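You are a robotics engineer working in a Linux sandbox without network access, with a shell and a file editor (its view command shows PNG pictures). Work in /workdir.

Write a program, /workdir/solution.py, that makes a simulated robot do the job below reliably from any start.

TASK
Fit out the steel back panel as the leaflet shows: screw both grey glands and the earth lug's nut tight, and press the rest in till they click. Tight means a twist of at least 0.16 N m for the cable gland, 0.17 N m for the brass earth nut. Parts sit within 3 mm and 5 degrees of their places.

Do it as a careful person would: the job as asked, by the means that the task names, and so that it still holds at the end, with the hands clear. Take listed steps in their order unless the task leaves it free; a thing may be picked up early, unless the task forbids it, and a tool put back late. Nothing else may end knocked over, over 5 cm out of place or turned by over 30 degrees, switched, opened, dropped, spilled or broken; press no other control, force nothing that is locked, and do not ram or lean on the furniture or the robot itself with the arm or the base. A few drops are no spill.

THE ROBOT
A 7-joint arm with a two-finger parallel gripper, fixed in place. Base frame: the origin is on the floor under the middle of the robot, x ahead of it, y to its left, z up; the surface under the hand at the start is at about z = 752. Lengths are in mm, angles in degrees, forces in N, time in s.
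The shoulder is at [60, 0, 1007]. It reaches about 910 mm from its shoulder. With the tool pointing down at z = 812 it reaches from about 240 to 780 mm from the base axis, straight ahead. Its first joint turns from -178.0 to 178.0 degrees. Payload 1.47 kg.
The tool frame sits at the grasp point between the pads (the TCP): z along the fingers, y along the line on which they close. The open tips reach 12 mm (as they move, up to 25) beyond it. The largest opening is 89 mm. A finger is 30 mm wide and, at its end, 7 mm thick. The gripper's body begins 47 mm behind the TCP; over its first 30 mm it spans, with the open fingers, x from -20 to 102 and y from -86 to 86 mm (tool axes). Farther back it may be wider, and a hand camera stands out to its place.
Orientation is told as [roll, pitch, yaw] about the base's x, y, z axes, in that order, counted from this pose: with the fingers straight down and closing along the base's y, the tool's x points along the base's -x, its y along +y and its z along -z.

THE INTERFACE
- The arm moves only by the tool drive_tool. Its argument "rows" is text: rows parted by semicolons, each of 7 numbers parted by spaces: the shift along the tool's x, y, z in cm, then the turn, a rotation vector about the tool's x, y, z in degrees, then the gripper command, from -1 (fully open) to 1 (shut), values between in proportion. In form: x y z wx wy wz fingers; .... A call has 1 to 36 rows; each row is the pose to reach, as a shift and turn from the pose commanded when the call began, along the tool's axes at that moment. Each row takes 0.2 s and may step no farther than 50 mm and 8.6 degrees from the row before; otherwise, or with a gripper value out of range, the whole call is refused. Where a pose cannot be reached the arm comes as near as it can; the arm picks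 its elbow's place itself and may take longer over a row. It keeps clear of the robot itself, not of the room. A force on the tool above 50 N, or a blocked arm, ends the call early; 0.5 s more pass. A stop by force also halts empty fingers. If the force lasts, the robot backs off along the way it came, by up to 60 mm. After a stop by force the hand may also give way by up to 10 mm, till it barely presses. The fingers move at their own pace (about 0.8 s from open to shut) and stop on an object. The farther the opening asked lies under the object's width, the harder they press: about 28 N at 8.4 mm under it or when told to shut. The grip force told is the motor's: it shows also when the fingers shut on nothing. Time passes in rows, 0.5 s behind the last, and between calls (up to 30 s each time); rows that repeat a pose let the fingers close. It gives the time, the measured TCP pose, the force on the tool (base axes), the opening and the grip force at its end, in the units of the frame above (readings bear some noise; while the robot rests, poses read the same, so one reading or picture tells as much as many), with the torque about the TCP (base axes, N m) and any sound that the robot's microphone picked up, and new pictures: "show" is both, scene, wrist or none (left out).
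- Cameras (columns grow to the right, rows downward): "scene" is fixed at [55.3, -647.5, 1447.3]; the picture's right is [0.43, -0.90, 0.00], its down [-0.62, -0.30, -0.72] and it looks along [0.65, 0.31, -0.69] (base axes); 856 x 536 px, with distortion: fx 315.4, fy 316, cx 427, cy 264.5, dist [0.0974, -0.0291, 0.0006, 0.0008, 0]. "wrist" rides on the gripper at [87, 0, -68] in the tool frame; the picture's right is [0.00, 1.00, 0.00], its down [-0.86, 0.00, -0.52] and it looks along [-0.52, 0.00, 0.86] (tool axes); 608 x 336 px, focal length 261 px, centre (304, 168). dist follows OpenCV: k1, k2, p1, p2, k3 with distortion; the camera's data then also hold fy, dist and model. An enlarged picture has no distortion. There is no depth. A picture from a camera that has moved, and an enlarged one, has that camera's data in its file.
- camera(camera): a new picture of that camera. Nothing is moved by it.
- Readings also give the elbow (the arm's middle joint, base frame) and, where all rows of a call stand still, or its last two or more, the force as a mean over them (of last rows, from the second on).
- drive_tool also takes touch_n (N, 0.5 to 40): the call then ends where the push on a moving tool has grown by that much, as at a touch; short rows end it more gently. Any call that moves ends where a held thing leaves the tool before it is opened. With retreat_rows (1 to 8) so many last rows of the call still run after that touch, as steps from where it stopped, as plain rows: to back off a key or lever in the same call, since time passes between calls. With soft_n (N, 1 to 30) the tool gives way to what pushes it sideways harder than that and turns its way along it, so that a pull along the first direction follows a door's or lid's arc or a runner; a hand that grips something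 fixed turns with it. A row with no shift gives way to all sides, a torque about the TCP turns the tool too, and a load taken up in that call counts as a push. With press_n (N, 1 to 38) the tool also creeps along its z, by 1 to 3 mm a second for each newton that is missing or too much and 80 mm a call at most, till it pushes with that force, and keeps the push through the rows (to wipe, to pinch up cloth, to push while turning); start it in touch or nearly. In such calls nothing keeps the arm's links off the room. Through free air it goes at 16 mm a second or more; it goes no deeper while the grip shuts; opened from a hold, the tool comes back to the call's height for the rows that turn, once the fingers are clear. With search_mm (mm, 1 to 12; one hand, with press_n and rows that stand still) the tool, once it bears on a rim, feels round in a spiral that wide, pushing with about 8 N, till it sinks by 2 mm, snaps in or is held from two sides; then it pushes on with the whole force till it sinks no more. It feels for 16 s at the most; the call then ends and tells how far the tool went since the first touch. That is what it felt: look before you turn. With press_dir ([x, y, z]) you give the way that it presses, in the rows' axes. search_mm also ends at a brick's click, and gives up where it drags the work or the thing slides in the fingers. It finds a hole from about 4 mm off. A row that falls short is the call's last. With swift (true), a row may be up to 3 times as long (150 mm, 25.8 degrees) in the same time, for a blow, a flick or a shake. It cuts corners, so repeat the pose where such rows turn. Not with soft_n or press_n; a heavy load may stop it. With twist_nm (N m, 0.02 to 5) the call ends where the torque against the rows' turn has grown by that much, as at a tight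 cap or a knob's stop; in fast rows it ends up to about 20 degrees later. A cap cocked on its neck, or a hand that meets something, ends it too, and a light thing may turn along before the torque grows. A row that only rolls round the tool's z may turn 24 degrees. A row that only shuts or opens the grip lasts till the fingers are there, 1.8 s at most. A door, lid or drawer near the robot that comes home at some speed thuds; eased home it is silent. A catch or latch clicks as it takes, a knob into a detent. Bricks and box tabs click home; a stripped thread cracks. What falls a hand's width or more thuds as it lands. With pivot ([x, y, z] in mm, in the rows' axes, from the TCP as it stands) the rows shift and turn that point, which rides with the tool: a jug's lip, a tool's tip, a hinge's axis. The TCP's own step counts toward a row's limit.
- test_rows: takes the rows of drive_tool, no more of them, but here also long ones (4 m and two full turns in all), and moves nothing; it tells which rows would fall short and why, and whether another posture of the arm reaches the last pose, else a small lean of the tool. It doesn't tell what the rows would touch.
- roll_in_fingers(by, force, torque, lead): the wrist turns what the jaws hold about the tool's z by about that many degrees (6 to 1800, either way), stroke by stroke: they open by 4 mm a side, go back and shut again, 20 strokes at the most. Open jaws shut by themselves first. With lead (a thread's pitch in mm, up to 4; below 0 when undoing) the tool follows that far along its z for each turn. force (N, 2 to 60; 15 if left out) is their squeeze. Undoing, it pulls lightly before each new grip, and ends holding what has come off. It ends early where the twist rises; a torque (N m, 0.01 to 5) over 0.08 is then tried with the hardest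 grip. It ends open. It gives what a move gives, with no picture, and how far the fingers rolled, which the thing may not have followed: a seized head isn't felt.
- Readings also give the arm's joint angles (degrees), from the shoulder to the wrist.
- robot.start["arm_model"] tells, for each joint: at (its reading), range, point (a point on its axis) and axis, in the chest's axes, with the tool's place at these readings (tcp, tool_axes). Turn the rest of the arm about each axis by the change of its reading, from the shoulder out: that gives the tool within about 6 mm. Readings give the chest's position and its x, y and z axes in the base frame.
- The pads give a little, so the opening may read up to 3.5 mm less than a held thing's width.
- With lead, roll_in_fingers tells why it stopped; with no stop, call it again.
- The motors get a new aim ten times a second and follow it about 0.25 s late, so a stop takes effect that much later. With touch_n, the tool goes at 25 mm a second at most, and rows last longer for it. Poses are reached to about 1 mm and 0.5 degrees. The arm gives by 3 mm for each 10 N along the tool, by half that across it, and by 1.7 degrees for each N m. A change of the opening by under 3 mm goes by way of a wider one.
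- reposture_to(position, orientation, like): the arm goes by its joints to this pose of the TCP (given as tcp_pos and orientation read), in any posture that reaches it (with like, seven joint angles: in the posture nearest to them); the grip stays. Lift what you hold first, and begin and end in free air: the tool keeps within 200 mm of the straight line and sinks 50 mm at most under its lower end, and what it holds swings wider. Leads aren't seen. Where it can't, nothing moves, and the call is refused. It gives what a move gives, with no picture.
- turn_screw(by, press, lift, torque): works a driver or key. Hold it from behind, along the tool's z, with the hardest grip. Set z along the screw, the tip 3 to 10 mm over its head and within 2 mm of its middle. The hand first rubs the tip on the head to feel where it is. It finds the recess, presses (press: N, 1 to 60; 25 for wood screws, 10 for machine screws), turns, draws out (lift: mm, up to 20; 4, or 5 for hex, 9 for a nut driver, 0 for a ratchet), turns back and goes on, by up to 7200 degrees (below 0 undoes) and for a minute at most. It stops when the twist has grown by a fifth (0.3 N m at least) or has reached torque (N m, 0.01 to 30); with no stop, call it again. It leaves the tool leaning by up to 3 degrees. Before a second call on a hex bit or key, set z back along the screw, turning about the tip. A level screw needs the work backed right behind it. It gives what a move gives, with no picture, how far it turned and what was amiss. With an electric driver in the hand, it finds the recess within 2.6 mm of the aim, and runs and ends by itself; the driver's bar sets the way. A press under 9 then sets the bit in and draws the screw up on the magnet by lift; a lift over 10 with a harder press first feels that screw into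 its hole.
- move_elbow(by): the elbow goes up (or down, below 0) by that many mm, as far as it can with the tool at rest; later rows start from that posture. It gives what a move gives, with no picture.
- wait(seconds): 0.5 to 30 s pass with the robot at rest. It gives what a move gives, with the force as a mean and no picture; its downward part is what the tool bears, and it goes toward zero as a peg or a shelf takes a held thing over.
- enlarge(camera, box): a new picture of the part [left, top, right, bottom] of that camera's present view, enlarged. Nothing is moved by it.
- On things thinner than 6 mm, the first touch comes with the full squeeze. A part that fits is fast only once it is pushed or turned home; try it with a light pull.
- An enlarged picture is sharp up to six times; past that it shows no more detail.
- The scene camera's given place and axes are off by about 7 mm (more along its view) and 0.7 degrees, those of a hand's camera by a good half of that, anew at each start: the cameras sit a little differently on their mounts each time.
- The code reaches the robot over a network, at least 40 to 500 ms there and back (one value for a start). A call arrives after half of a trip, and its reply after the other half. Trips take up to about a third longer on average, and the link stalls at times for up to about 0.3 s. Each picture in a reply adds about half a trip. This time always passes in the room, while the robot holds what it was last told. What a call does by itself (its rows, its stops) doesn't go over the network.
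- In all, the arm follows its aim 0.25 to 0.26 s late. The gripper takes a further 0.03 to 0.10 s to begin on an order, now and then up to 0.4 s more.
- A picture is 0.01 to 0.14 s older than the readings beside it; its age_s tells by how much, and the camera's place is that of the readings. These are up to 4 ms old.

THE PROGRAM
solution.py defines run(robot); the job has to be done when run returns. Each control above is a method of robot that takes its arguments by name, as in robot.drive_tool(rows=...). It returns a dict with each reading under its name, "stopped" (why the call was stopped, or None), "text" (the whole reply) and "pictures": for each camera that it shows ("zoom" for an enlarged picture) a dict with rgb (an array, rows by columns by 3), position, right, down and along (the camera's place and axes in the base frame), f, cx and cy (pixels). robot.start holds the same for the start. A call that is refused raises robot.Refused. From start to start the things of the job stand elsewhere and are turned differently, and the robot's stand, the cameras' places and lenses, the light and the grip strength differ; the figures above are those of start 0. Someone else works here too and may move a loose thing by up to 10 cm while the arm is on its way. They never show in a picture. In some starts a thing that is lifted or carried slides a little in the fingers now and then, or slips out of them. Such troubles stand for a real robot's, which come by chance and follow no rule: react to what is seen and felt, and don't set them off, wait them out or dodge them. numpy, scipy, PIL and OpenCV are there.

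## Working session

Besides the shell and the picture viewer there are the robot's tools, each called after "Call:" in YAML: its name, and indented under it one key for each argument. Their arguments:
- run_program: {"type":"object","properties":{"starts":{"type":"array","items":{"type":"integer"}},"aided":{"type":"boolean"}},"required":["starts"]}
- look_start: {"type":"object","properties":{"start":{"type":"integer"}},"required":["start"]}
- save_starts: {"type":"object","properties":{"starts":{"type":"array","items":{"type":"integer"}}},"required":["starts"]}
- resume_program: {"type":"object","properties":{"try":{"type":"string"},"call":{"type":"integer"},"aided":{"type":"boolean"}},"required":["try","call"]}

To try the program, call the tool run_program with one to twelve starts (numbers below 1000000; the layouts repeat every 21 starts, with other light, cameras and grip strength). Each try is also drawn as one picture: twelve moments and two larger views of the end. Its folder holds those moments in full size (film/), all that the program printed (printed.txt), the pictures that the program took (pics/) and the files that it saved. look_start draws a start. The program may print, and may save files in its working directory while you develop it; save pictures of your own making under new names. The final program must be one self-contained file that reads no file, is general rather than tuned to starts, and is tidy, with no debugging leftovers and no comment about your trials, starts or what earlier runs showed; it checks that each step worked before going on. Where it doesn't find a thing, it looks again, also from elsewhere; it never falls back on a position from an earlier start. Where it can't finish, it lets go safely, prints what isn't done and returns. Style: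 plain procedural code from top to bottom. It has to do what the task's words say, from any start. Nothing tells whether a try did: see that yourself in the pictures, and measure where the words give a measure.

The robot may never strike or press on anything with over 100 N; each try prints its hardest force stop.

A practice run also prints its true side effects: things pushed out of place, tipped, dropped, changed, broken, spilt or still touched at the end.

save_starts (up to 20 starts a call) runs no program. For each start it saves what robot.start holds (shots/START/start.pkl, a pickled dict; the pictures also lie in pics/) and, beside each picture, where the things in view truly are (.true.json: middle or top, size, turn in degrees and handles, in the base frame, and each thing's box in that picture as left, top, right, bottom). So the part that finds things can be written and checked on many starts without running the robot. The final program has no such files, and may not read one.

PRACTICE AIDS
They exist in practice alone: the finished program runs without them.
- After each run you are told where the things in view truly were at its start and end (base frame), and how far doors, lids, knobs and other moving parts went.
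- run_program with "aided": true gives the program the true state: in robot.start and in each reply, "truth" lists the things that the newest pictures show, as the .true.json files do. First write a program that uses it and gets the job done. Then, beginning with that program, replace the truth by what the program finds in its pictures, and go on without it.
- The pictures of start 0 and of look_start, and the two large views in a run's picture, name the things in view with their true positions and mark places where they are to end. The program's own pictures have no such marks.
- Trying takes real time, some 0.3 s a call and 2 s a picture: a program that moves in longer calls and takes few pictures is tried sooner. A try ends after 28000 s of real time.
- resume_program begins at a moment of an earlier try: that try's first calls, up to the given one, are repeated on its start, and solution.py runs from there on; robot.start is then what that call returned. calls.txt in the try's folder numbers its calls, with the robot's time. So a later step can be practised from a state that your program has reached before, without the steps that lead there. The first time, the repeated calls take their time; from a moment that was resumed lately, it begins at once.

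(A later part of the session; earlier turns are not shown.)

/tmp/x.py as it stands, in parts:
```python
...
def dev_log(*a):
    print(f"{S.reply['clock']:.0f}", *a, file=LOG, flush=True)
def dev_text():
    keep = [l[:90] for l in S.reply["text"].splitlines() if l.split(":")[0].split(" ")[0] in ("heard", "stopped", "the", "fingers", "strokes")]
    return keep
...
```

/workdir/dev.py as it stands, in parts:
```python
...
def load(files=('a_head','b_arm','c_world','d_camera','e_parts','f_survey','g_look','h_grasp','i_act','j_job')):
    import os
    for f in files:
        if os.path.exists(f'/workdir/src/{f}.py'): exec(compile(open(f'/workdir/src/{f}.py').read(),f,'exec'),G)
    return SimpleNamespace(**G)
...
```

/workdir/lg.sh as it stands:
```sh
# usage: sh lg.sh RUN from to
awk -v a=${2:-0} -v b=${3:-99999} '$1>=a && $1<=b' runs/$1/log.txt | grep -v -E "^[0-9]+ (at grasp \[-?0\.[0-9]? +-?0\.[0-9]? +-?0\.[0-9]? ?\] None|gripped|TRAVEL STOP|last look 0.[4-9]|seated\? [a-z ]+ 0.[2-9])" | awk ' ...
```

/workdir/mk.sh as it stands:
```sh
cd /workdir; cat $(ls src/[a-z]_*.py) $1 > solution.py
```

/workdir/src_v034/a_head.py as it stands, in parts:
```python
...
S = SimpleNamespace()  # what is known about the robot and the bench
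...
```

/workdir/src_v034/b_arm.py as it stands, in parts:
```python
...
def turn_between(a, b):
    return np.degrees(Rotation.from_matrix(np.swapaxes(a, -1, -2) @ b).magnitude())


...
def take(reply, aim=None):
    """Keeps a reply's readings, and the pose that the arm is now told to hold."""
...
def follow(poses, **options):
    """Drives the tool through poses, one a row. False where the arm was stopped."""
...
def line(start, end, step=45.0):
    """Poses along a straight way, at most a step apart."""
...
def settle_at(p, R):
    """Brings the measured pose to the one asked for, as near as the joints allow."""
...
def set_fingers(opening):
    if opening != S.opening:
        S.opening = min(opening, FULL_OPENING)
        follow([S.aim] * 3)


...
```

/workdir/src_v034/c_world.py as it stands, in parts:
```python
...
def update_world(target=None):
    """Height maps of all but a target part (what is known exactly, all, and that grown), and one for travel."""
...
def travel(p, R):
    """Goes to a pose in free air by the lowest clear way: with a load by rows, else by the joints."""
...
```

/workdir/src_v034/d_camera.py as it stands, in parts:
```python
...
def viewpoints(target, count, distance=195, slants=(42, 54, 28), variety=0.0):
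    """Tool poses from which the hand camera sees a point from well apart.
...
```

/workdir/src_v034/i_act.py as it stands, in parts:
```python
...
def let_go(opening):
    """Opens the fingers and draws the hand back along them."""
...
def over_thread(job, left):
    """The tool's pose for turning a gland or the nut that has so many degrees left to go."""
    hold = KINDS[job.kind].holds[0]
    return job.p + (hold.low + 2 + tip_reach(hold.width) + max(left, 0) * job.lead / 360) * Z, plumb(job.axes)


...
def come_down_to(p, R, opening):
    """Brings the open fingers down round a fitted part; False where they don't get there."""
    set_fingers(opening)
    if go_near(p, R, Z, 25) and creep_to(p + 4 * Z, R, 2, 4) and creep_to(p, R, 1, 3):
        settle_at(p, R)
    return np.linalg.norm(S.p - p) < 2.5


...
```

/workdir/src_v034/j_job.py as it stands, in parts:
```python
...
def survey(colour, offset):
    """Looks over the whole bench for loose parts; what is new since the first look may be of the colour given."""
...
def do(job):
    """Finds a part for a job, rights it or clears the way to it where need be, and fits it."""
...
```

```bash
cd /workdir; cp sol_v034.py solution.py; for k in 64 49 68; do echo == $k; grep -E " (roll|zero|twist|gripped|hold|lug|recentre|LOST|lowered|seated\?) " runs/036_start$k/log.txt | grep -v text | sed -e "s/stopped: the twist at the wrist rose to the torque asked for/TORQUE/" -e 's/  */ /g' | cut -c1-200; done; grep text runs/036_start64/log.txt | head -4 | cut -c1-600
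```

```text
== 64
88 inspect brass 1.00 -> lug 0.64 [282.7 95.2 27.7] t1 3 truth earth lug e[0.8 0.7 0.4] t0
88 --- grasp lug direct True lean 0 tool 0 x 10 open 26 rest 0
105 gripped 11.9 19.9 [0.0, -0.8, 0.2]
112 hold 0.54 [-0.5 0.6 0.1] -0.1 truth earth lug e[-0. -0.2 -0.2] t1
122 lug [0. 0. 0.] [-0.1 0.4 16.4] [0.5, 0.5, 0.1]
127 lug [0.8 0.8 0. ] [ 0.4 0.3 16.2] [-0.7, -0.2, 0.8]
132 lug [-0.3 1.1 0. ] [-0.2 1.2 16.2] [0.9, -0.3, 0.7]
139 lug [-1.1 0.3 0. ] [-0.8 0.6 15.9] [-0.5, 0.8, 0.7]
143 lug [-0.8 -0.8 0. ] [-1. -0.6 14.7] [0.0, -0.5, 0.2]
150 lug [ 0.3 -1.1 0. ] [ 0.1 -0.6 15.4] [-0.7, 0.0, -0.5]
157 lug [ 1.1 -0.3 0. ] [ 0.9 -0.5 16.2] [0.4, -0.4, 0.6]
162 lug [1.6 1.6 0. ] [ 1.1 1.5 16.1] [-0.1, -1.3, 0.5]
166 lug [0.6 2.1 0. ] [-0.1 2.1 16.1] [-0.5, -0.6, 0.3]
170 lug [-0.6 2.1 0. ] [-0.7 2.8 16. ] [-0.4, 0.4, 0.1]
174 lug [-1.6 1.6 0. ] [-1.3 1.4 16.1] [-0.4, 0.6, 0.1]
179 lug [-2.1 0.6 0. ] [-1.7 0.6 16. ] [-0.2, 0.0, 1.1]
183 lug [-2.1 -0.6 0. ] [-2.6 -0.2 16.4] [-0.2, -0.2, 0.3]
195 lug [-1.6 -1.6 0. ] [-1.3 -1.2 1.2] [0.2, -0.6, 0.4]
198 seated? lug 0.61 [-0.5 -0.3 -1.3] truth earth lug e[1.2 0. 0.1] t0
198 DONE lug []
228 gripped 23.9 19.9 [-0.5, -0.5, 0.0]
239 hold 0.54 [ 0.7 -0. 0.5] -1.1 no truth
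244 lowered [-0.2 -0.1 14.1] 14.3 [-0.2, 0.3, -0.4]
246 recentre [ 3.3 7. -1.5]
313 roll [-155.2 -1. 72.8] ['fingers rolled: 1060.0', 'strokes: 7']
313 recentre [-0.9 -0.6 1.7]
385 roll [-155.1 -1.6 69. ] ['fingers rolled: 1080.0', 'strokes: 7']
416 roll [-154.9 -1.2 68.5] ['fingers rolled: 69.0', 'strokes: 4', 'TORQUE']
430 roll [-155.2 -1.4 68.2] ['fingers rolled: 80.0', 'strokes: 2']
434 seated? nut 0.58 [-0.1 -0.2 -0.5] truth earth lug e[-8.9 10.2 6.4] t0
457 roll [-155.4 0.2 68.2] ['fingers rolled: 2.0', 'strokes: 2', 'TORQUE']
468 roll [-155.4 0.3 68.2] ['fingers rolled: 1.0', 'strokes: 2', 'TORQUE']
479 roll [-155.2 0.5 68.1] ['fingers rolled: 1.0', 'strokes: 2', 'TORQUE']
494 roll [-155.1 -0.6 68.1] ['fingers rolled: 60.0', 'strokes: 3']
507 roll [-154.8 -1. 68.1] ['fingers rolled: 29.0', 'strokes: 2', 'TORQUE']
514 roll [-155.1 -1. 68. ] ['fingers rolled: 60.0', 'strokes: 1']
528 roll [-155.3 -0.8 68. ] ['fingers rolled: 60.0', 'strokes: 2']
534 zero [0.05, 0.01, -0.01] 19.9 23.2
650 twist 1 [0.075, 0.095, 0.098, 0.065, 0.085, 0.078, 0.06, 0.057, 0.057, 0.032, 0.02, 0.042, -0.013, -0.043, -0.045, -0.01]
658 zero [0.01, 0.05, -0.06] 19.6 23.5
776 twist -1 [-0.043, -0.043, -0.033, -0.045, -0.04, -0.01, -0.023, -0.017, -0.005, 0.003, 0.01, 0.032, 0.003, 0.055, 0.052, 0.062]
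== 49
108 inspect brass 1.00 -> lug 0.66 [285.8 96. 27.9] t1 3 truth earth lug e[-0.8 0.3 0.5] t0
108 --- grasp lug direct True lean 0 tool 0 x 10 open 26 rest 0
129 gripped 11.9 19.2 [0.0, 0.1, 0.9]
137 hold 0.65 [-0.3 -0.4 -0.3] 0.6 truth earth lug e[-0.4 0.7 -0.1] t0
147 lug [0. 0. 0.] [0.4 1. 0.3] [-0.6, -1.1, 0.0]
151 seated? lug 0.60 [0.4 0.2 0.6] truth earth lug e[-1.6 0.9 -0. ] t0
151 DONE lug []
185 gripped 0.1 15.4 [0.8, -0.3, -0.6]
298 gripped 23.8 20.1 [0.1, 0.2, -1.2]
310 hold 0.55 [-0. -0.3 -0.2] -0.4 no truth
315 lowered [ 0.5 0.6 13.6] 14.3 [-0.1, -0.5, 0.2]
328 recentre [ 0.4 -0.3 -5.8]
394 roll [-154.7 1. 72.1] ['fingers rolled: 1080.0', 'strokes: 7']
463 roll [-154.4 0.9 71.1] ['fingers rolled: 1080.0', 'strokes: 7']
463 recentre [ 0.9 -0.6 2.9]
541 roll [-154.8 0.6 66.6] ['fingers rolled: 544.0', 'strokes: 8']
618 roll [-153.6 2. 66.5] ['fingers rolled: 1061.0', 'strokes: 8']
632 roll [-155.1 1. 66.1] ['fingers rolled: 80.0', 'strokes: 2']
636 seated? nut 0.59 [-0.1 0.2 -0.3] truth earth lug e[-0.6 15.2 6.3] t0
661 roll [-153.9 -1. 68.1] ['fingers rolled: 1.0', 'strokes: 2', 'TORQUE']
669 roll [-155.5 -1. 67.9] ['fingers rolled: 60.0', 'strokes: 1']
676 roll [-156. 0.3 67.6] ['fingers rolled: 60.0', 'strokes: 1']
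692 roll [-154.9 0.6 67.7] ['fingers rolled: 60.0', 'strokes: 3']
706 roll [-1.547e+02 1.000e-01 6.780e+01] ['fingers rolled: 60.0', 'strokes: 1']
720 roll [-154.5 0.2 68. ] ['fingers rolled: 60.0', 'strokes: 1']
734 roll [-154.8 0.3 67.6] ['fingers rolled: 60.0', 'strokes: 1']
740 zero [-0.09, 0.01, 0.14] 20.4 23.7
878 twist 1 [0.102, 0.08, 0.068, 0.045, 0.052, 0.062, 0.027, 0.0, -0.017, -0.018, -0.003, -0.027, -0.04, -0.035, -0.008, 0.0]
885 zero [0.06, -0.04, 0.0] 19.2 23.0
1021 twist -1 [-0.037, -0.047, -0.037, -0.043, -0.033, -0.047, -0.042, -0.037, -0.022, -0.03, -0.028, -0.035, 0.022, -0.013, 0.007, 0.002]
== 68
100 inspect brass 1.00 -> lug 0.68 [282.6 95.3 27.4] t1 3 truth earth lug e[ 0.5 -0.5 0.2] t0
100 --- grasp lug direct True lean 0 tool 0 x 10 open 26 rest 0
123 gripped 11.9 28.3 [0.6, 0.0, 2.0]
131 hold 0.62 [-0.5 0.1 0.6] 0.5 truth earth lug e[-0.2 -1.3 -0.4] t0
140 lug [0. 0. 0.] [-0.3 0.2 15.4] [-0.4, 0.4, 0.9]
147 lug [-0.8 0.8 0. ] [-0.6 1.9 16.3] [0.5, 0.0, 0.1]
158 lug [-1.1 -0.3 0. ] [-0.7 -0.5 0.4] [0.0, 0.8, 0.1]
162 seated? lug 0.60 [ 0.1 0.2 -0.8] truth earth lug e[-0.5 -1.9 0.2] t0
162 DONE lug []
194 gripped 23.6 27.9 [0.9, 0.7, -0.4]
204 hold 0.54 [-0.9 0.5 0.2] -1.0 no truth
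210 lowered [ 0.8 -1.3 14.8] 14.3 [0.0, -0.6, 0.2]
274 roll [-156.6 -0.5 72.5] ['fingers rolled: 1050.0', 'strokes: 7']
274 recentre [0.8 1.5 1.3]
346 roll [-155.7 -0.7 70.9] ['fingers rolled: 1120.0', 'strokes: 7']
346 recentre [0. 1. 2.7]
367 roll [-156. -0.7 68.5] ['fingers rolled: 2.0', 'strokes: 2', 'TORQUE']
375 roll [-156.4 -0.6 68.3] ['fingers rolled: 80.0', 'strokes: 2']
379 seated? nut 0.60 [-0. -0.3 0.3] truth earth lug e[9.7 8.2 6.5] t0
401 roll [-155.9 -0.6 68.5] ['fingers rolled: 21.0', 'strokes: 2', 'TORQUE']
412 roll [-156. -0.7 68.5] ['fingers rolled: 0.0', 'strokes: 2', 'TORQUE']
424 roll [-156.1 -0.6 68.5] ['fingers rolled: 1.0', 'strokes: 2', 'TORQUE']
435 roll [-156.1 -0.5 68.4] ['fingers rolled: 1.0', 'strokes: 2', 'TORQUE']
446 roll [-156.1 -0.3 68.4] ['fingers rolled: 0.0', 'strokes: 2', 'TORQUE']
459 roll [-155.5 0.2 68.2] ['fingers rolled: 29.0', 'strokes: 2', 'TORQUE']
472 roll [-155.1 -0. 68. ] ['fingers rolled: 29.0', 'strokes: 2', 'TORQUE']
479 zero [0.01, 0.03, 0.09] 27.8 23.6
610 twist 1 [0.122, 0.092, 0.09, 0.078, 0.07, 0.097, 0.075, 0.065, 0.048, 0.068, 0.022, -0.013, -0.013, -0.01, -0.008, -0.05]
617 zero [-0.02, 0.01, -0.03] 27.9 23.6
748 twist -1 [-0.043, -0.07, -0.043, -0.052, -0.025, -0.028, -0.04, -0.038, -0.045, -0.02, -0.038, -0.01, -0.02, -0.027, -0.007, -0.035]
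313    text 1800 0.22 ['ft_force: [0.4, -0.1, 0.6]', 'mean force: [0.1, 0.03, -0.06]', 'moment: [0.0, -0.01, 0.02]', 'opening: 36.8', 'grip_force: 0.1', 'fingers rolled: 1060.0', 'strokes: 7']
385    text 1800 0.22 ['ft_force: [0.1, -0.1, -0.2]', 'mean force: [-0.05, -0.02, 0.04]', 'moment: [-0.02, 0.0, -0.02]', 'opening: 35.7', 'grip_force: 0.1', 'fingers rolled: 1080.0', 'strokes: 7']
416    text 1800 0.22 ['ft_force: [0.5, 0.6, -0.2]', 'mean force: [-0.01, 0.22, 0.06]', 'moment: [0.02, -0.01, 0.01]', 'opening: 35.9', 'grip_force: 0.0', 'fingers rolled: 69.0', 'strokes: 4', 'stopped: the twist at the wrist rose to the torque asked for']
430    text 80 0.253 ['ft_force: [-0.3, -0.2, -0.1]', 'mean force: [0.02, -0.02, 0.05]', 'moment: [-0.01, -0.02, 0.01]', 'opening: 35.9', 'grip_force: 0.1', 'fingers rolled: 80.0', 'strokes: 2']
```

```bash
cd /workdir
for r in runs/028_* runs/030_* runs/031_* runs/032_*; do echo -n "$(grep -c -E '^[0-9]+ lug \[' $r/log.txt) "; done; echo
cat > x_nut.py <<'EOF'

def dev_jobs(jobs):
    jobs[12].torque = 0.1
    return [jobs[11], jobs[12]]
VIEW = []
def nut_yaw(nut):
    def seen():
        r = S.robot.camera(camera="wrist")
        return [t for t in r.get("truth") or [] if "nut" in t["name"]]
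    for pose in VIEW + viewpoints(nut.p + 15 * Z, 10, 220):
        if travel(*pose):
            T = seen()
            if T:
                VIEW[:] = [pose]
                return T[0]["yaw"]
def wrench(step, count, twist, **more):
    p0, R0 = S.aim
    rows = ["0 0 0 0 0 0 1"] * 5 + [f"0 0 0 0 0 {step * (k + 1)} 1" for k in range(count)]
    take(S.robot.drive_tool(rows="; ".join(rows), twist_nm=twist, **more))
    dev_log("   wrench", step, count, twist, "turned", round(turn_between(R0, S.R)), S.reply["moment"], S.reply["grip_force"], S.reply["stopped"])
    S.opening = 0
    set_fingers(31)
    follow(line(S.aim, (p0, R0)))
    settle_at(p0, R0)
def do_all(jobs):
    lug, nut = jobs
    for job in jobs:
        job.done = do(job)
    update_world()
    dev_log("YAW start", nut_yaw(nut))
    def rolls(t, n=1):
        for _ in range(n):
            take(S.robot.roll_in_fingers(by=60, force=60, lead=1.0, torque=t))
            S.opening = S.reply["opening"]
            dev_log("   hard roll", t, dev_text())
    steps = [(f"roll {t}", lambda t=t: rolls(t)) for t in (0.13, 0.15, 0.17, 0.19)] + [("roll 0.22", lambda: rolls(0.22, 3))]
    steps += [("slow", lambda: [wrench(2, 25, t) for t in (0.15, 0.17, 0.19, 0.21, 0.23)]),
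              ("mid", lambda: [wrench(8, 8, t) for t in (0.17, 0.19, 0.21, 0.23, 0.26)]),
              ("fast", lambda: [wrench(23, 3, t) for t in (0.17, 0.19, 0.21, 0.23, 0.26)]),
              ("roll 0.3", lambda: rolls(0.3, 2))]
    for name, step in steps:
        if come_down_to(*over_thread(nut, 0), nut.opening):
            step()
        let_go(nut.opening)
        dev_log("YAW", name, nut_yaw(nut), S.heard)
EOF
cat devlog.py x_nut.py > /tmp/x.py; sh mk.sh /tmp/x.py
```

```text
7 1 4 1 4 1 24 5 1 4 5 2 14 1 3 2 1 1 1 0 2 1 4 1 1 5 1 1 6 1 0 4 
```

Call:
run_program:
  starts: [64,49,68,47]
  aided: true

```text
start 64: the program ran to its end; ended at 1164 s after 744 calls; force stops 0; side effects: none; picture: runs/037_start64/film.png
truly, at the start (base frame, mm): earth lug middle [709.0, 168.0, 767.0], turned -45.0 degrees; rubber buffer middle [157.0, 329.0, 750.0], turned 75.0 degrees; rubber buffer middle [136.0, 594.0, 750.0], turned 133.0 degrees; rubber buffer middle [377.0, 686.0, 750.0], turned -172.0 degrees; rubber buffer middle [190.0, 425.0, 758.0], turned 16.0 degrees; stepped grommet middle [494.0, 479.0, 752.0], turned 108.0 degrees; stepped grommet middle [431.0, 528.0, 752.0], turned 25.0 degrees; stepped grommet middle [225.0, 322.0, 752.0], turned 71.0 degrees; cable clip middle [818.0, 35.0, 751.0], turned 169.0 degrees; cable clip middle [782.0, 229.0, 751.0], turned 120.0 degrees; cable clip middle [605.0, -84.0, 751.0], turned 173.0 degrees; vent grille middle [265.0, 598.0, 757.0], turned -45.0 degrees; green signal lamp middle [545.0, -42.0, 754.0], turned -144.0 degrees; red signal lamp middle [677.0, -120.0, 754.0], turned -177.0 degrees; cable gland middle [481.0, 23.0, 758.0], turned 21.0 degrees; cable gland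 middle [354.0, 141.0, 758.0], turned -135.0 degrees
truly, at the end (base frame, mm): earth lug middle [343.0, 401.0, 774.0], turned -45.0 degrees; rubber buffer middle [157.0, 329.0, 750.0], turned 75.0 degrees; rubber buffer middle [136.0, 594.0, 750.0], turned 133.0 degrees; rubber buffer middle [377.0, 686.0, 750.0], turned -172.0 degrees; rubber buffer middle [190.0, 425.0, 758.0], turned 16.0 degrees; stepped grommet middle [494.0, 479.0, 752.0], turned 108.0 degrees; stepped grommet middle [431.0, 528.0, 752.0], turned 25.0 degrees; stepped grommet middle [225.0, 322.0, 752.0], turned 71.0 degrees; cable clip middle [818.0, 35.0, 751.0], turned 169.0 degrees; cable clip middle [605.0, -84.0, 751.0], turned 173.0 degrees; vent grille middle [265.0, 598.0, 757.0], turned -45.0 degrees; green signal lamp middle [545.0, -42.0, 754.0], turned -144.0 degrees; red signal lamp middle [677.0, -120.0, 754.0], turned -177.0 degrees; cable gland middle [481.0, 23.0, 758.0], turned 21.0 degrees; cable gland middle [354.0, 141.0, 758.0], turned -135.0 degrees; brass earth nut middle [332.0, 410.0, 781.0], turned 71.0 degrees
The panel is fitted out.

start 49: the program ran to its end; ended at 1198 s after 678 calls; force stops 0; side effects: none; picture: runs/037_start49/film.png
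truly, at the start (base frame, mm): earth lug middle [571.0, -136.0, 767.0], turned -98.0 degrees; rubber buffer middle [296.0, 562.0, 750.0], turned -169.0 degrees; rubber buffer middle [661.0, 416.0, 750.0], turned 94.0 degrees; rubber buffer middle [383.0, 407.0, 758.0], turned 52.0 degrees; rubber buffer middle [379.0, 599.0, 750.0], turned -49.0 degrees; stepped grommet middle [298.0, 199.0, 752.0], turned -72.0 degrees; stepped grommet middle [309.0, 261.0, 752.0], turned 70.0 degrees; stepped grommet middle [574.0, 615.0, 752.0], turned -29.0 degrees; cable clip middle [626.0, 131.0, 751.0], turned 76.0 degrees; cable clip middle [444.0, -164.0, 760.0], turned 1.0 degrees; cable clip middle [297.0, -44.0, 751.0], turned 15.0 degrees; vent grille middle [301.0, 481.0, 748.0], turned -3.0 degrees; green signal lamp middle [521.0, -335.0, 754.0], turned 134.0 degrees; red signal lamp middle [332.0, 151.0, 754.0], turned 91.0 degrees; cable gland middle [310.0, -92.0, 758.0], turned 20.0 degrees; cable gland middle [327.0, 40.0, 758.0], turned -123.0 degrees
truly, at the end (base frame, mm): earth lug middle [475.0, 291.0, 774.0], turned -90.0 degrees; rubber buffer middle [296.0, 562.0, 750.0], turned -169.0 degrees; rubber buffer middle [661.0, 416.0, 750.0], turned 94.0 degrees; rubber buffer middle [383.0, 407.0, 758.0], turned 52.0 degrees; rubber buffer middle [379.0, 599.0, 750.0], turned -49.0 degrees; stepped grommet middle [298.0, 199.0, 752.0], turned -72.0 degrees; stepped grommet middle [309.0, 261.0, 752.0], turned 70.0 degrees; stepped grommet middle [574.0, 615.0, 752.0], turned -29.0 degrees; cable clip middle [626.0, 131.0, 751.0], turned 76.0 degrees; cable clip middle [444.0, -164.0, 760.0], turned 1.0 degrees; cable clip middle [297.0, -44.0,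 751.0], turned 15.0 degrees; vent grille middle [301.0, 481.0, 748.0], turned -3.0 degrees; green signal lamp middle [521.0, -335.0, 754.0], turned 134.0 degrees; red signal lamp middle [332.0, 151.0, 754.0], turned 91.0 degrees; cable gland middle [310.0, -92.0, 758.0], turned 20.0 degrees; cable gland middle [327.0, 40.0, 758.0], turned -123.0 degrees
The panel is fitted out.

start 68: the program ran to its end; ended at 1287 s after 769 calls; force stops 0; side effects: none; picture: runs/037_start68/film.png
truly, at the start (base frame, mm): earth lug middle [344.0, -462.0, 767.0], turned -135.0 degrees; rubber buffer middle [518.0, 27.0, 750.0], turned 136.0 degrees; rubber buffer middle [748.0, 218.0, 750.0], turned -63.0 degrees; rubber buffer middle [388.0, -59.0, 750.0], turned 26.0 degrees; rubber buffer middle [804.0, 63.0, 750.0], turned 58.0 degrees; stepped grommet middle [543.0, 129.0, 752.0], turned 52.0 degrees; stepped grommet middle [597.0, 172.0, 752.0], turned -112.0 degrees; stepped grommet middle [697.0, 196.0, 752.0], turned 158.0 degrees; cable clip middle [205.0, -231.0, 751.0], turned -3.0 degrees; cable clip middle [187.0, -522.0, 751.0], turned -98.0 degrees; cable clip middle [391.0, -522.0, 751.0], turned -124.0 degrees; vent grille middle [774.0, -18.0, 757.0], turned -135.0 degrees; green signal lamp middle [209.0, -600.0, 754.0], turned 35.0 degrees; red signal lamp middle [359.0, -566.0, 754.0], turned -54.0 degrees; cable gland middle [576.0, -316.0, 758.0], turned -134.0 degrees; cable gland middle [33.0, -389.0, 758.0], turned 26.0 degrees
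truly, at the end (base frame, mm): earth lug middle [576.0, -95.0, 774.0], turned -136.0 degrees; rubber buffer middle [518.0, 27.0, 750.0], turned 136.0 degrees; rubber buffer middle [748.0, 218.0, 750.0], turned -63.0 degrees; rubber buffer middle [388.0, -59.0, 750.0], turned 26.0 degrees; rubber buffer middle [804.0, 63.0, 750.0], turned 58.0 degrees; stepped grommet middle [543.0, 129.0, 752.0], turned 52.0 degrees; stepped grommet middle [597.0, 172.0, 752.0], turned -112.0 degrees; stepped grommet middle [697.0, 196.0, 752.0], turned 158.0 degrees; cable clip middle [205.0, -231.0, 751.0], turned -3.0 degrees; cable clip middle [187.0, -522.0, 751.0], turned -98.0 degrees; cable clip middle [391.0, -522.0, 751.0], turned -124.0 degrees; vent grille middle [774.0, -18.0, 757.0], turned -135.0 degrees; green signal lamp middle [209.0, -600.0, 754.0], turned 35.0 degrees; red signal lamp middle [359.0, -566.0, 754.0], turned -54.0 degrees; cable gland middle [576.0, -316.0, 758.0], turned -134.0 degrees; cable gland middle [33.0, -389.0, 758.0], turned 26.0 degrees
The panel is fitted out.

start 47: the program ran to its end; ended at 1169 s after 612 calls; force stops 0; side effects: none; picture: runs/037_start47/film.png
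truly, at the start (base frame, mm): earth lug middle [344.0, -462.0, 767.0], turned -135.0 degrees; rubber buffer middle [518.0, 27.0, 750.0], turned 136.0 degrees; rubber buffer middle [748.0, 218.0, 750.0], turned -63.0 degrees; rubber buffer middle [388.0, -59.0, 750.0], turned 26.0 degrees; rubber buffer middle [804.0, 63.0, 750.0], turned 58.0 degrees; stepped grommet middle [543.0, 129.0, 752.0], turned 52.0 degrees; stepped grommet middle [597.0, 172.0, 752.0], turned -112.0 degrees; stepped grommet middle [697.0, 196.0, 752.0], turned 158.0 degrees; cable clip middle [205.0, -231.0, 751.0], turned -3.0 degrees; cable clip middle [187.0, -522.0, 751.0], turned -98.0 degrees; cable clip middle [391.0, -522.0, 751.0], turned -124.0 degrees; vent grille middle [774.0, -18.0, 757.0], turned -135.0 degrees; green signal lamp middle [209.0, -600.0, 754.0], turned 35.0 degrees; red signal lamp middle [359.0, -566.0, 754.0], turned -54.0 degrees; cable gland middle [576.0, -316.0, 758.0], turned -134.0 degrees; cable gland middle [33.0, -389.0, 758.0], turned 26.0 degrees
truly, at the end (base frame, mm): earth lug middle [576.0, -94.0, 774.0], turned -135.0 degrees; rubber buffer middle [518.0, 27.0, 750.0], turned 136.0 degrees; rubber buffer middle [748.0, 218.0, 750.0], turned -63.0 degrees; rubber buffer middle [388.0, -59.0, 750.0], turned 26.0 degrees; rubber buffer middle [804.0, 63.0, 750.0], turned 58.0 degrees; stepped grommet middle [543.0, 129.0, 752.0], turned 52.0 degrees; stepped grommet middle [597.0, 172.0, 752.0], turned -112.0 degrees; stepped grommet middle [697.0, 196.0, 752.0], turned 158.0 degrees; cable clip middle [205.0, -231.0, 751.0], turned -3.0 degrees; cable clip middle [187.0, -522.0, 751.0], turned -98.0 degrees; cable clip middle [391.0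, -522.0, 751.0], turned -124.0 degrees; vent grille middle [774.0, -18.0, 757.0], turned -135.0 degrees; green signal lamp middle [209.0, -600.0, 754.0], turned 35.0 degrees; red signal lamp middle [359.0, -566.0, 754.0], turned -54.0 degrees; cable gland middle [576.0, -316.0, 758.0], turned -134.0 degrees; cable gland middle [33.0, -389.0, 758.0], turned 26.0 degrees
The panel is fitted out.
```

```bash
cd /workdir; cp sol_v034.py solution.py; for k in 64 49 47 68; do echo; echo == $k; grep -E " (roll \[|hard roll|wrench|YAW)" runs/037_start$k/log.txt | sed -E -e "s/'stopped: the twist at the wrist rose to the torque asked for'/T/" -e "s/'fingers rolled: ([-0-9]+)\.0', 'strokes: ([0-9]+)'/\1 s\2/" -e "s/ (stopped in row [0-9]+): .*/ STOP/" -e 's/  */ /g' -e 's/^[0-9]+ //' -e 's/wrench [0-9]+ [0-9]+ /w/' -e 's/turned ([0-9]+) \[[^,]*,[^,]*, ([^]]*)\] [0-9.]+/\1 m\2/' -e 's/hard roll/hr/' | awk '{printf "%s; ", $0} /YAW/{print ""}'; done; grep -m2 "wrench.*stopped" runs/037_start64/log.txt
```

```text
== 64
roll [-155.1 -1.4 71.3] [1090 s7]; roll [-155.1 -1.4 68.1] [1031 s8, T]; roll [-154.8 -1.4 68.1] [1 s2, T]; YAW start None; 
hr 0.13 [2 s2, T]; YAW roll 0.13 None []; 
hr 0.15 [2 s2, T]; YAW roll 0.15 None []; 
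hr 0.17 [60 s1]; YAW roll 0.17 None []; 
hr 0.19 [60 s3]; YAW roll 0.19 None []; 
hr 0.22 [60 s1]; hr 0.22 [60 s3]; hr 0.22 [60 s3]; YAW roll 0.22 None []; 
w0.15 4 m-0.07 STOP; w0.17 6 m-0.08 STOP; w0.19 6 m-0.07 STOP; w0.21 7 m-0.01 STOP; w0.23 8 m0.04 STOP; YAW slow None []; 
w0.17 7 m-0.02 STOP; w0.19 8 m0.04 STOP; w0.21 7 m0.04 STOP; w0.23 64 m0.03 None; w0.26 64 m0.06 None; YAW mid None []; 
w0.17 12 m-0.04 STOP; w0.19 12 m-0.1 STOP; w0.21 38 m-0.03 STOP; w0.23 66 m-0.02 STOP; w0.26 69 m0.19 None; YAW fast None []; 
hr 0.3 [60 s1]; hr 0.3 [60 s1]; YAW roll 0.3 None []; 

== 49
roll [-154.9 0.4 72.2] [1050 s7]; roll [-154. 0.4 71. ] [1071 s8, T]; roll [-154. 0.3 71. ] [1 s2, T]; YAW start None; 
hr 0.13 [2 s2, T]; YAW roll 0.13 None []; 
hr 0.15 [2 s2, T]; YAW roll 0.15 None []; 
hr 0.17 [11 s2, T]; YAW roll 0.17 None []; 
hr 0.19 [60 s2]; YAW roll 0.19 None []; 
hr 0.22 [60 s2]; hr 0.22 [60 s2]; hr 0.22 [47 s2, T]; YAW roll 0.22 None []; 
w0.15 13 m-0.03 STOP; w0.17 13 m-0.04 STOP; w0.19 15 m-0.02 STOP; w0.21 16 m-0.01 STOP; w0.23 50 m0.16 None; YAW slow None []; 
w0.17 16 m0.02 STOP; w0.19 16 m-0.05 STOP; w0.21 48 m0.03 STOP; w0.23 64 m0.08 None; w0.26 64 m0.04 None; YAW mid None []; 
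w0.17 24 m-0.06 STOP; w0.19 49 m-0.07 STOP; w0.21 69 m-0.06 None; w0.23 69 m-0.01 None; w0.26 69 m0.0 None; YAW fast None []; 
hr 0.3 [60 s1]; hr 0.3 [60 s1]; YAW roll 0.3 None []; 

== 47
roll [-155.7 -0.3 71.4] [1090 s7]; roll [-156. -0.9 68.3] [1032 s8, T]; roll [-156.1 -0.8 68.2] [2 s2, T]; YAW start None; 
hr 0.13 [1 s2, T]; YAW roll 0.13 None []; 
hr 0.15 [2 s2, T]; YAW roll 0.15 None []; 
hr 0.17 [1 s2, T]; YAW roll 0.17 None []; 
hr 0.19 [2 s2, T]; YAW roll 0.19 None []; 
hr 0.22 [60 s2]; hr 0.22 [60 s2]; hr 0.22 [60 s2]; YAW roll 0.22 None []; 
w0.15 13 m-0.07 STOP; w0.17 13 m-0.07 STOP; w0.19 14 m-0.05 STOP; w0.21 15 m0.02 STOP; w0.23 15 m-0.04 STOP; YAW slow None []; 
w0.17 14 m-0.1 STOP; w0.19 15 m-0.02 STOP; w0.21 16 m0.01 STOP; w0.23 17 m-0.01 STOP; w0.26 64 m0.05 None; YAW mid None []; 
w0.17 21 m0.04 STOP; w0.19 48 m-0.01 STOP; w0.21 69 m-0.02 None; w0.23 69 m-0.02 None; w0.26 69 m-0.02 None; YAW fast None []; 
hr 0.3 [60 s1]; hr 0.3 [60 s1]; YAW roll 0.3 None []; 

== 68
roll [-156.3 -0.8 72. ] [1050 s7]; roll [-156.7 -0.9 69. ] [1061 s8, T]; roll [-157. -0.8 69. ] [2 s2, T]; YAW start None; 
hr 0.13 [2 s2, T]; YAW roll 0.13 None []; 
hr 0.15 [2 s2, T]; YAW roll 0.15 None []; 
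hr 0.17 [2 s2, T]; YAW roll 0.17 None []; 
hr 0.19 [2 s2, T]; YAW roll 0.19 None []; 
hr 0.22 [21 s2, T]; hr 0.22 [60 s1]; hr 0.22 [28 s2, T]; YAW roll 0.22 None []; 
w0.15 0 m-0.11 STOP; w0.17 0 m-0.01 STOP; w0.19 0 m-0.04 STOP; w0.21 1 m-0.08 STOP; w0.23 22 m0.02 STOP; YAW slow None []; 
w0.17 0 m-0.07 STOP; w0.19 21 m-0.1 STOP; w0.21 21 m0.02 STOP; w0.23 21 m-0.08 STOP; w0.26 23 m-0.04 STOP; YAW mid None []; 
w0.17 4 m-0.08 STOP; w0.19 16 m-0.12 STOP; w0.21 25 m-0.05 STOP; w0.23 20 m0.07 STOP; w0.26 25 m-0.05 STOP; YAW fast None []; 
hr 0.3 [60 s1]; hr 0.3 [60 s2]; YAW roll 0.3 None []; 
869    wrench 2 25 0.15 turned 4 [-0.06, 0.03, -0.07] 20.0 stopped in row 9: the torque grew by the amount asked; the commanded pose is now the measured one
874    wrench 2 25 0.17 turned 6 [-0.01, 0.03, -0.08] 20.1 stopped in row 9: the torque grew by the amount asked; the commanded pose is now the measured one
```

```bash
cd /workdir; python3 - <<'EOF'
import glob,re,numpy as np
np.set_printoptions(suppress=True,precision=1)
num=lambda s:np.array([float(x) for x in re.findall(r'-?\d+\.?\d*(?:e[-+]\d+)?',s)])
A=[]
for d in sorted(glob.glob('runs/0[23]*_start*/log.txt')):
    if int(d[5:8])<28: continue
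    L=open(d).read().splitlines(); k=[i for i,l in enumerate(L) if re.match(r'\d+ lug \[',l)]
    if not k: continue
    hold=[l for l in L[:k[0]] if ' hold ' in l][-1]
    g=[l for l in L[:k[0]] if '--- grasp' in l][-1]
    last=num(L[k[-1]]); org=num([l for l in L if 'origin' in l][0])
    seat=[l for l in L[k[-1]:] if 'seated?' in l][:1]
    print(d[5:16],len(k),'in at',last[4:7],'first',num(L[k[0]])[4:7],'| hold',re.sub(r'truth earth lug| +',' ',hold.split('hold')[1])[:48],'| o',org[1:3],g.split('tool')[1][:8])
    A.append(last[4:6])
print(np.mean(A,0),np.std(A,0))
EOF
grep -E "^[0-9]+ (lug \[|hold|put)" runs/028_start29/log.txt | tail -42 | head -36 | cut -c1-110
python3 - <<'EOF'
import pickle,numpy as np
d=pickle.load(open('/workdir/runs/017_start11/survey.pkl','rb'))['start']['arm_model']; print(np.dot(d['axis'][6],d['tool_axes'][2]), d['range'][6])
EOF
```

```text
028_start20 7 in at [ 0.2 -0.2  7.5] first [ 0.2  0.3 12.8] | hold  0.64 [0.6 0.5 0.7] 0.7 no truth | o [371.8 371.4]  0 x 10 
028_start22 1 in at [ 0.   0.2 11.3] first [ 0.   0.2 11.3] | hold  0.57 [-0.5 -0.7 0.5] -0.8 no truth | o [441.9 299.7]  0 x 10 
028_start23 4 in at [-1.2 -0.2 -1. ] first [ 0.  -0.2 14.6] | hold  0.57 [-0.9 0.3 -0.4] -1.4 no truth | o [525.9   0.2]  0 x 10 
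028_start26 1 in at [-0.4 -0.1  0.4] first [-0.4 -0.1  0.4] | hold  0.63 [-0.1 -0. -0.2] 0.3 no truth | o [ 477.9 -193.9]  0 x 10 
028_start27 4 in at [-0.7 -1.4  0.3] first [-0.5 -0.3 15.3] | hold  0.62 [-0.9 0.6 0.1] -0.3 no truth | o [475.7 150. ]  0 x 10 
028_start28 1 in at [-0.5  0.1 -0.1] first [-0.5  0.1 -0.1] | hold  0.64 [ 0. -0.3 0.2] -0.0 no truth | o [474.7 149.2]  0 x 10 
028_start29 24 in at [ 1.3 -1.5 10.2] first [ 0.2 -0.3 11.7] | hold  0.63 [-0.6 0.4 0.5] -0.1 no truth | o [ 476.9 -266.5]  0 x 10 
028_start30 5 in at [-0.6 -1.3  0.2] first [-0.3  0.2 14.8] | hold  0.60 [-0.7 0.1 0.2] 0.6 no truth | o [575.4 199.2]  0 x 10 
030_start20 1 in at [-1.2 -0.7 11. ] first [-1.2 -0.7 11. ] | hold  0.60 [-0.5 0.6 0.1] -0.1 no truth | o [371.8 371.4]  0 x 10 
030_start30 4 in at [-0.9  0.4  1.3] first [-0.1  0.2 15.4] | hold  0.62 [-0.7 -0. -0. ] 0.5 no truth | o [575.3 199.1]  0 x 10 
030_start32 5 in at [ 0.3 -1.  -0.3] first [-0.1  0.4 15.4] | hold  0.65 [-0.5 0.4 0.3] -0.6 no truth | o [ 443.  -300.3]  0 x 10 
030_start42 2 in at [0.4 1.  0.1] first [-0.3  0.4 13.8] | hold  0.61 [-0.6 -0.2 0.2] -0.7 no truth | o [474.1 200.4]  0 x 10 
030_start45 14 in at [-0.7 -1.4  8.9] first [ 0.5  0.4 15.4] | hold  0.66 [-1. 0.3 0.2] -0.5 no truth | o [ 425.9 -100.3]  0 x 10 
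030_start46 1 in at [0.  0.1 9.5] first [0.  0.1 9.5] | hold  0.60 [-0.6 -0.5 -0.1] -0.6 no truth | o [524.6  50.3]  0 x 10 
030_start54 3 in at [-0.7 -0.7  1.2] first [-0.7 -0.2 16.6] | hold  0.56 [-0.5 0.5 0.9] 0.3 no truth | o [ 371.9 -300.8]  0 x 10 
030_start57 2 in at [-0.4  0.9  0.2] first [ 0.1 -0.1 12. ] | hold  0.62 [ 0.1 -0.6 0.4] -0.4 no truth | o [ 474.2 -150.1]  0 x 10 
031_start43 1 in at [-0.3  0.7  0.2] first [-0.3  0.7  0.2] | hold  0.62 [-0.7 -0.2 0.1] -0.1 no truth | o [441.8 300.3]  0 x 10 
031_start44 1 in at [ 0.  -0.2 -0.1] first [ 0.  -0.2 -0.1] | hold  0.56 [-0.5 0.3 0.2] -0.2 no truth | o [524.9   0.9]  0 x 10 
031_start47 1 in at [-0.1 -0.4  3.9] first [-0.1 -0.4  3.9] | hold  0.61 [-0.8 0.8 0. ] -0.0 no truth | o [ 477.  -195.1]  0 x 10 
031_start49 2 in at [-0.2  0.1  0.4] first [ 0.  -0.1 15.2] | hold  0.62 [-0.2 -0.6 0.1] 0.3 no truth | o [474.3 150.1]  0 x 10 
031_start50 1 in at [0.3 0.2 3.7] first [0.3 0.2 3.7] | hold  0.59 [-0.4 -0.2 1.1] 0.5 no truth | o [ 477.7 -264.3]  0 x 10 
031_start51 4 in at [-0.9 -1.1 -0.2] first [-0.2 -0.1 14.8] | hold  0.63 [-0.9 0.2 0.1] -0.1 no truth | o [575.5 200.1]  0 x 10 
031_start53 1 in at [-0.1 -0.2  0.1] first [-0.1 -0.2  0.1] | hold  0.62 [-0.7 0.1 -0.1] 0.4 no truth | o [ 442.5 -300.2]  0 x 10 
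032_start0/ 1 in at [ 0.4 -0.1  0.1] first [ 0.4 -0.1  0.1] | hold  0.59 [ 0. 0.2 -0.1] 0.3   e[0.4 0.4 0.4] t0 | o [474.8 200.1]  0 x 10 
032_start10 5 in at [ 0.3 -1.   1.8] first [-0.2  0.4 15.1] | hold  0.63 [-0.1 -0.2 -0.2] 1.0   e[ 0. -0.3 0.4] t0 | o [425.2 299.7]  0 x 10 
032_start12 1 in at [ 0.2 -0.2 -0.7] first [ 0.2 -0.2 -0.7] | hold  0.63 [-0.6 0.4 -0.7] -0.8   e[-0.1 -1. -0.7] t0 | o [ 371.6 -300.9]  0 x 10 
032_start14 1 in at [-0.5  0.7  9.6] first [-0.5  0.7  9.6] | hold  0.62 [-0.7 -0.4 -0.6] 0.6   e[-0.9 1.2 -0.2] t1 | o [424.6 301. ]  0 x 10 
032_start20 6 in at [ 0.1 -0.7  5.3] first [-0.7  0.7 15.7] | hold  0.62 [-0.2 0.5 -0.2] -0.5   e[ 0.8 0.1 -0.3] t0 | o [371.8 371.3]  0 x -0 
032_start3/ 1 in at [-0.1  0.4 -0.1] first [-0.1  0.4 -0.1] | hold  0.62 [-0.7 0.2 0.4] -0.3   e[-0.2 -0.9 -0.8] t0 | o [ 425.4 -100.7]  0 x 10 
032_start6/ 4 in at [-0.7 -0.5  0.1] first [ 0.3  0.4 15.9] | hold  0.64 [-0.3 0.4 -0.1] -0.0   e[ 0.6 -0.9 -0.4] t | o [475.7 149.3]  0 x 10 
033_start0/ 1 in at [-0.1  0.4  0.1] first [-0.1  0.4  0.1] | hold  0.60 [-0.3 -0. -0. ] 0.4   e[-0.4 0.4 -0.6] t0 | o [474.8 200.2]  0 x 10 
036_start49 1 in at [0.4 1.  0.3] first [0.4 1.  0.3] | hold  0.65 [-0.3 -0.4 -0.3] 0.6   e[-0.4 0.7 -0.1] t0 | o [474.3 150.2]  0 x 10 
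036_start64 14 in at [-1.3 -1.2  1.2] first [-0.1  0.4 16.4] | hold  0.54 [-0.5 0.6 0.1] -0.1   e[-0. -0.2 -0.2] t1 | o [442.6 301.5]  0 x 10 
036_start68 3 in at [-0.7 -0.5  0.4] first [-0.3  0.2 15.4] | hold  0.62 [-0.5 0.1 0.6] 0.5   e[-0.2 -1.3 -0.4] t0 | o [ 477.  -195.3]  0 x 10 
037_start47 4 in at [-0.5 -0.9 -0.1] first [-0.6  0.3 14.9] | hold  0.62 [-0.7 0.7 -0. ] 0.1   e[-0.1 -1.5 -0.6] t1 | o [ 477.1 -195.1]  0 x 10 
037_start49 11 in at [-2.1  0.8  8.7] first [-0.2  0.5 15.5] | hold  0.64 [-1. -0.5 -0.4] -0.0   e[-0.7 0.5 0. ] t0 | o [474.4 150.2]  0 x 10 
037_start64 24 in at [-0.9 -0.6  0.4] first [ 0.  -0.4 16.4] | hold  0.44 [-0.7 0.5 0.8] -0.4   e[-0.1 -0.1 -0.4] t0 | o [442.6 301.5]  0 x 10 
037_start68 22 in at [-0.6 -1.1  5.2] first [ 0.  -0.5 14.5] | hold  0.63 [-0.6 0.2 0.4] -0.5   e[-1.1 -0.8 -0.9] t0 | o [ 477.  -195.5]  0 x 10 
[-0.3 -0.3] [0.6 0.7]
874 hold 0.49 [-0.7  0.4 -0.3] -0.6 no truth
927 hold 0.47 [-0.9  0.4 -0.5] -3.9 no truth
995 hold 0.50 [2.1 0.4 1.6] 0.3 no truth
1000 put [ 490. -142.    0.] [-0.2  1.   0.6] [0.0, 1.0, 1.0] True
1052 hold 0.59 [-1.6  0.6  0.2] -0.1 no truth
1109 hold 0.58 [-0.5  0.6 -0.4] 2.2 no truth
1156 hold 0.58 [ 0.6  0.5 -0.4] 0.1 no truth
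1214 hold 0.63 [-0.6  0.4  0.5] -0.1 no truth
1221 lug [0. 0. 0.] [ 0.2 -0.3 11.7] [0.2, 2.0, -0.1]
1227 lug [-0.8  0.8  0. ] [-1.9  1.6 16.1] [0.8, -0.4, 0.4]
1232 lug [-1.1 -0.3  0. ] [-0.8  0.5 15.8] [0.0, 0.0, 0.8]
1237 lug [-0.3 -1.1  0. ] [-0.4 -1.6 15.3] [0.4, 0.3, 0.9]
1244 lug [ 0.8 -0.8  0. ] [ 1.3 -0.8 15.8] [-0.4, 0.2, -0.1]
1251 lug [1.1 0.3 0. ] [ 2.   0.5 15.6] [0.0, 0.1, 1.0]
1257 lug [0.3 1.1 0. ] [-0.3  0.9 15.5] [-0.1, 2.7, 0.7]
1263 lug [-1.6  1.6  0. ] [-1.9  1.2 15.9] [0.6, 0.3, 0.6]
1268 lug [-2.1  0.6  0. ] [-3.4  0.3 15.9] [0.2, 1.1, 0.5]
1277 lug [-2.1 -0.6  0. ] [-1.2 -1.  13.1] [-0.7, -0.7, 0.5]
1287 lug [-1.6 -1.6  0. ] [-1.8 -1.5 15.5] [0.3, 0.3, -0.2]
1293 lug [-0.6 -2.1  0. ] [-0.7 -2.2 15.5] [-0.9, 0.6, 0.2]
1297 lug [ 0.6 -2.1  0. ] [ 0.  -1.  14.1] [0.0, 0.1, -0.5]
1302 lug [ 1.6 -1.6  0. ] [ 1.6 -1.6 15.9] [-0.3, -0.3, -0.1]
1308 lug [ 2.1 -0.6  0. ] [ 1.9 -0.6 16. ] [-0.2, -0.3, -0.2]
1316 lug [2.1 0.6 0. ] [ 1.7  0.7 15.7] [-0.5, 0.0, 0.1]
1325 lug [1.6 1.6 0. ] [ 1.5  1.3 15.7] [0.0, -0.7, 0.4]
1330 lug [0.6 2.1 0. ] [ 0.6  2.2 15.8] [0.1, 0.2, -0.1]
1337 lug [-0.6  2.1  0. ] [-1.   2.4 16. ] [0.2, 0.0, 0.1]
1348 hold 0.63 [1.1 0.4 1.4] -0.5 no truth
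1354 put [ 473. -139.    0.] [-0.3 -1.1  0.1] [-0.2, 0.0, 1.5] True
1397 hold 0.58 [-3.4  0.6  1. ] -1.1 no truth
1403 lug [0. 0. 0.] [-0.4  0.3 14.8] [1.4, -0.5, 0.6]
1408 lug [-0.8  0.8  0. ] [-1.1  0.3 15.2] [0.1, 0.3, 0.4]
1414 lug [-1.1 -0.3  0. ] [-1.3 -0.  14.9] [-0.3, -0.3, -0.2]
1422 lug [-0.3 -1.1  0. ] [-0.1 -0.4 14.3] [-0.3, -0.4, 0.0]
1431 lug [ 0.8 -0.8  0. ] [ 1.3 -1.5 10.2] [0.7, -0.6, 1.1]
1610 hold 0.56 [ 1.2 -0.  -0.3] -0.4 no truth
1.00000002 [-175.0, 175.0]
```

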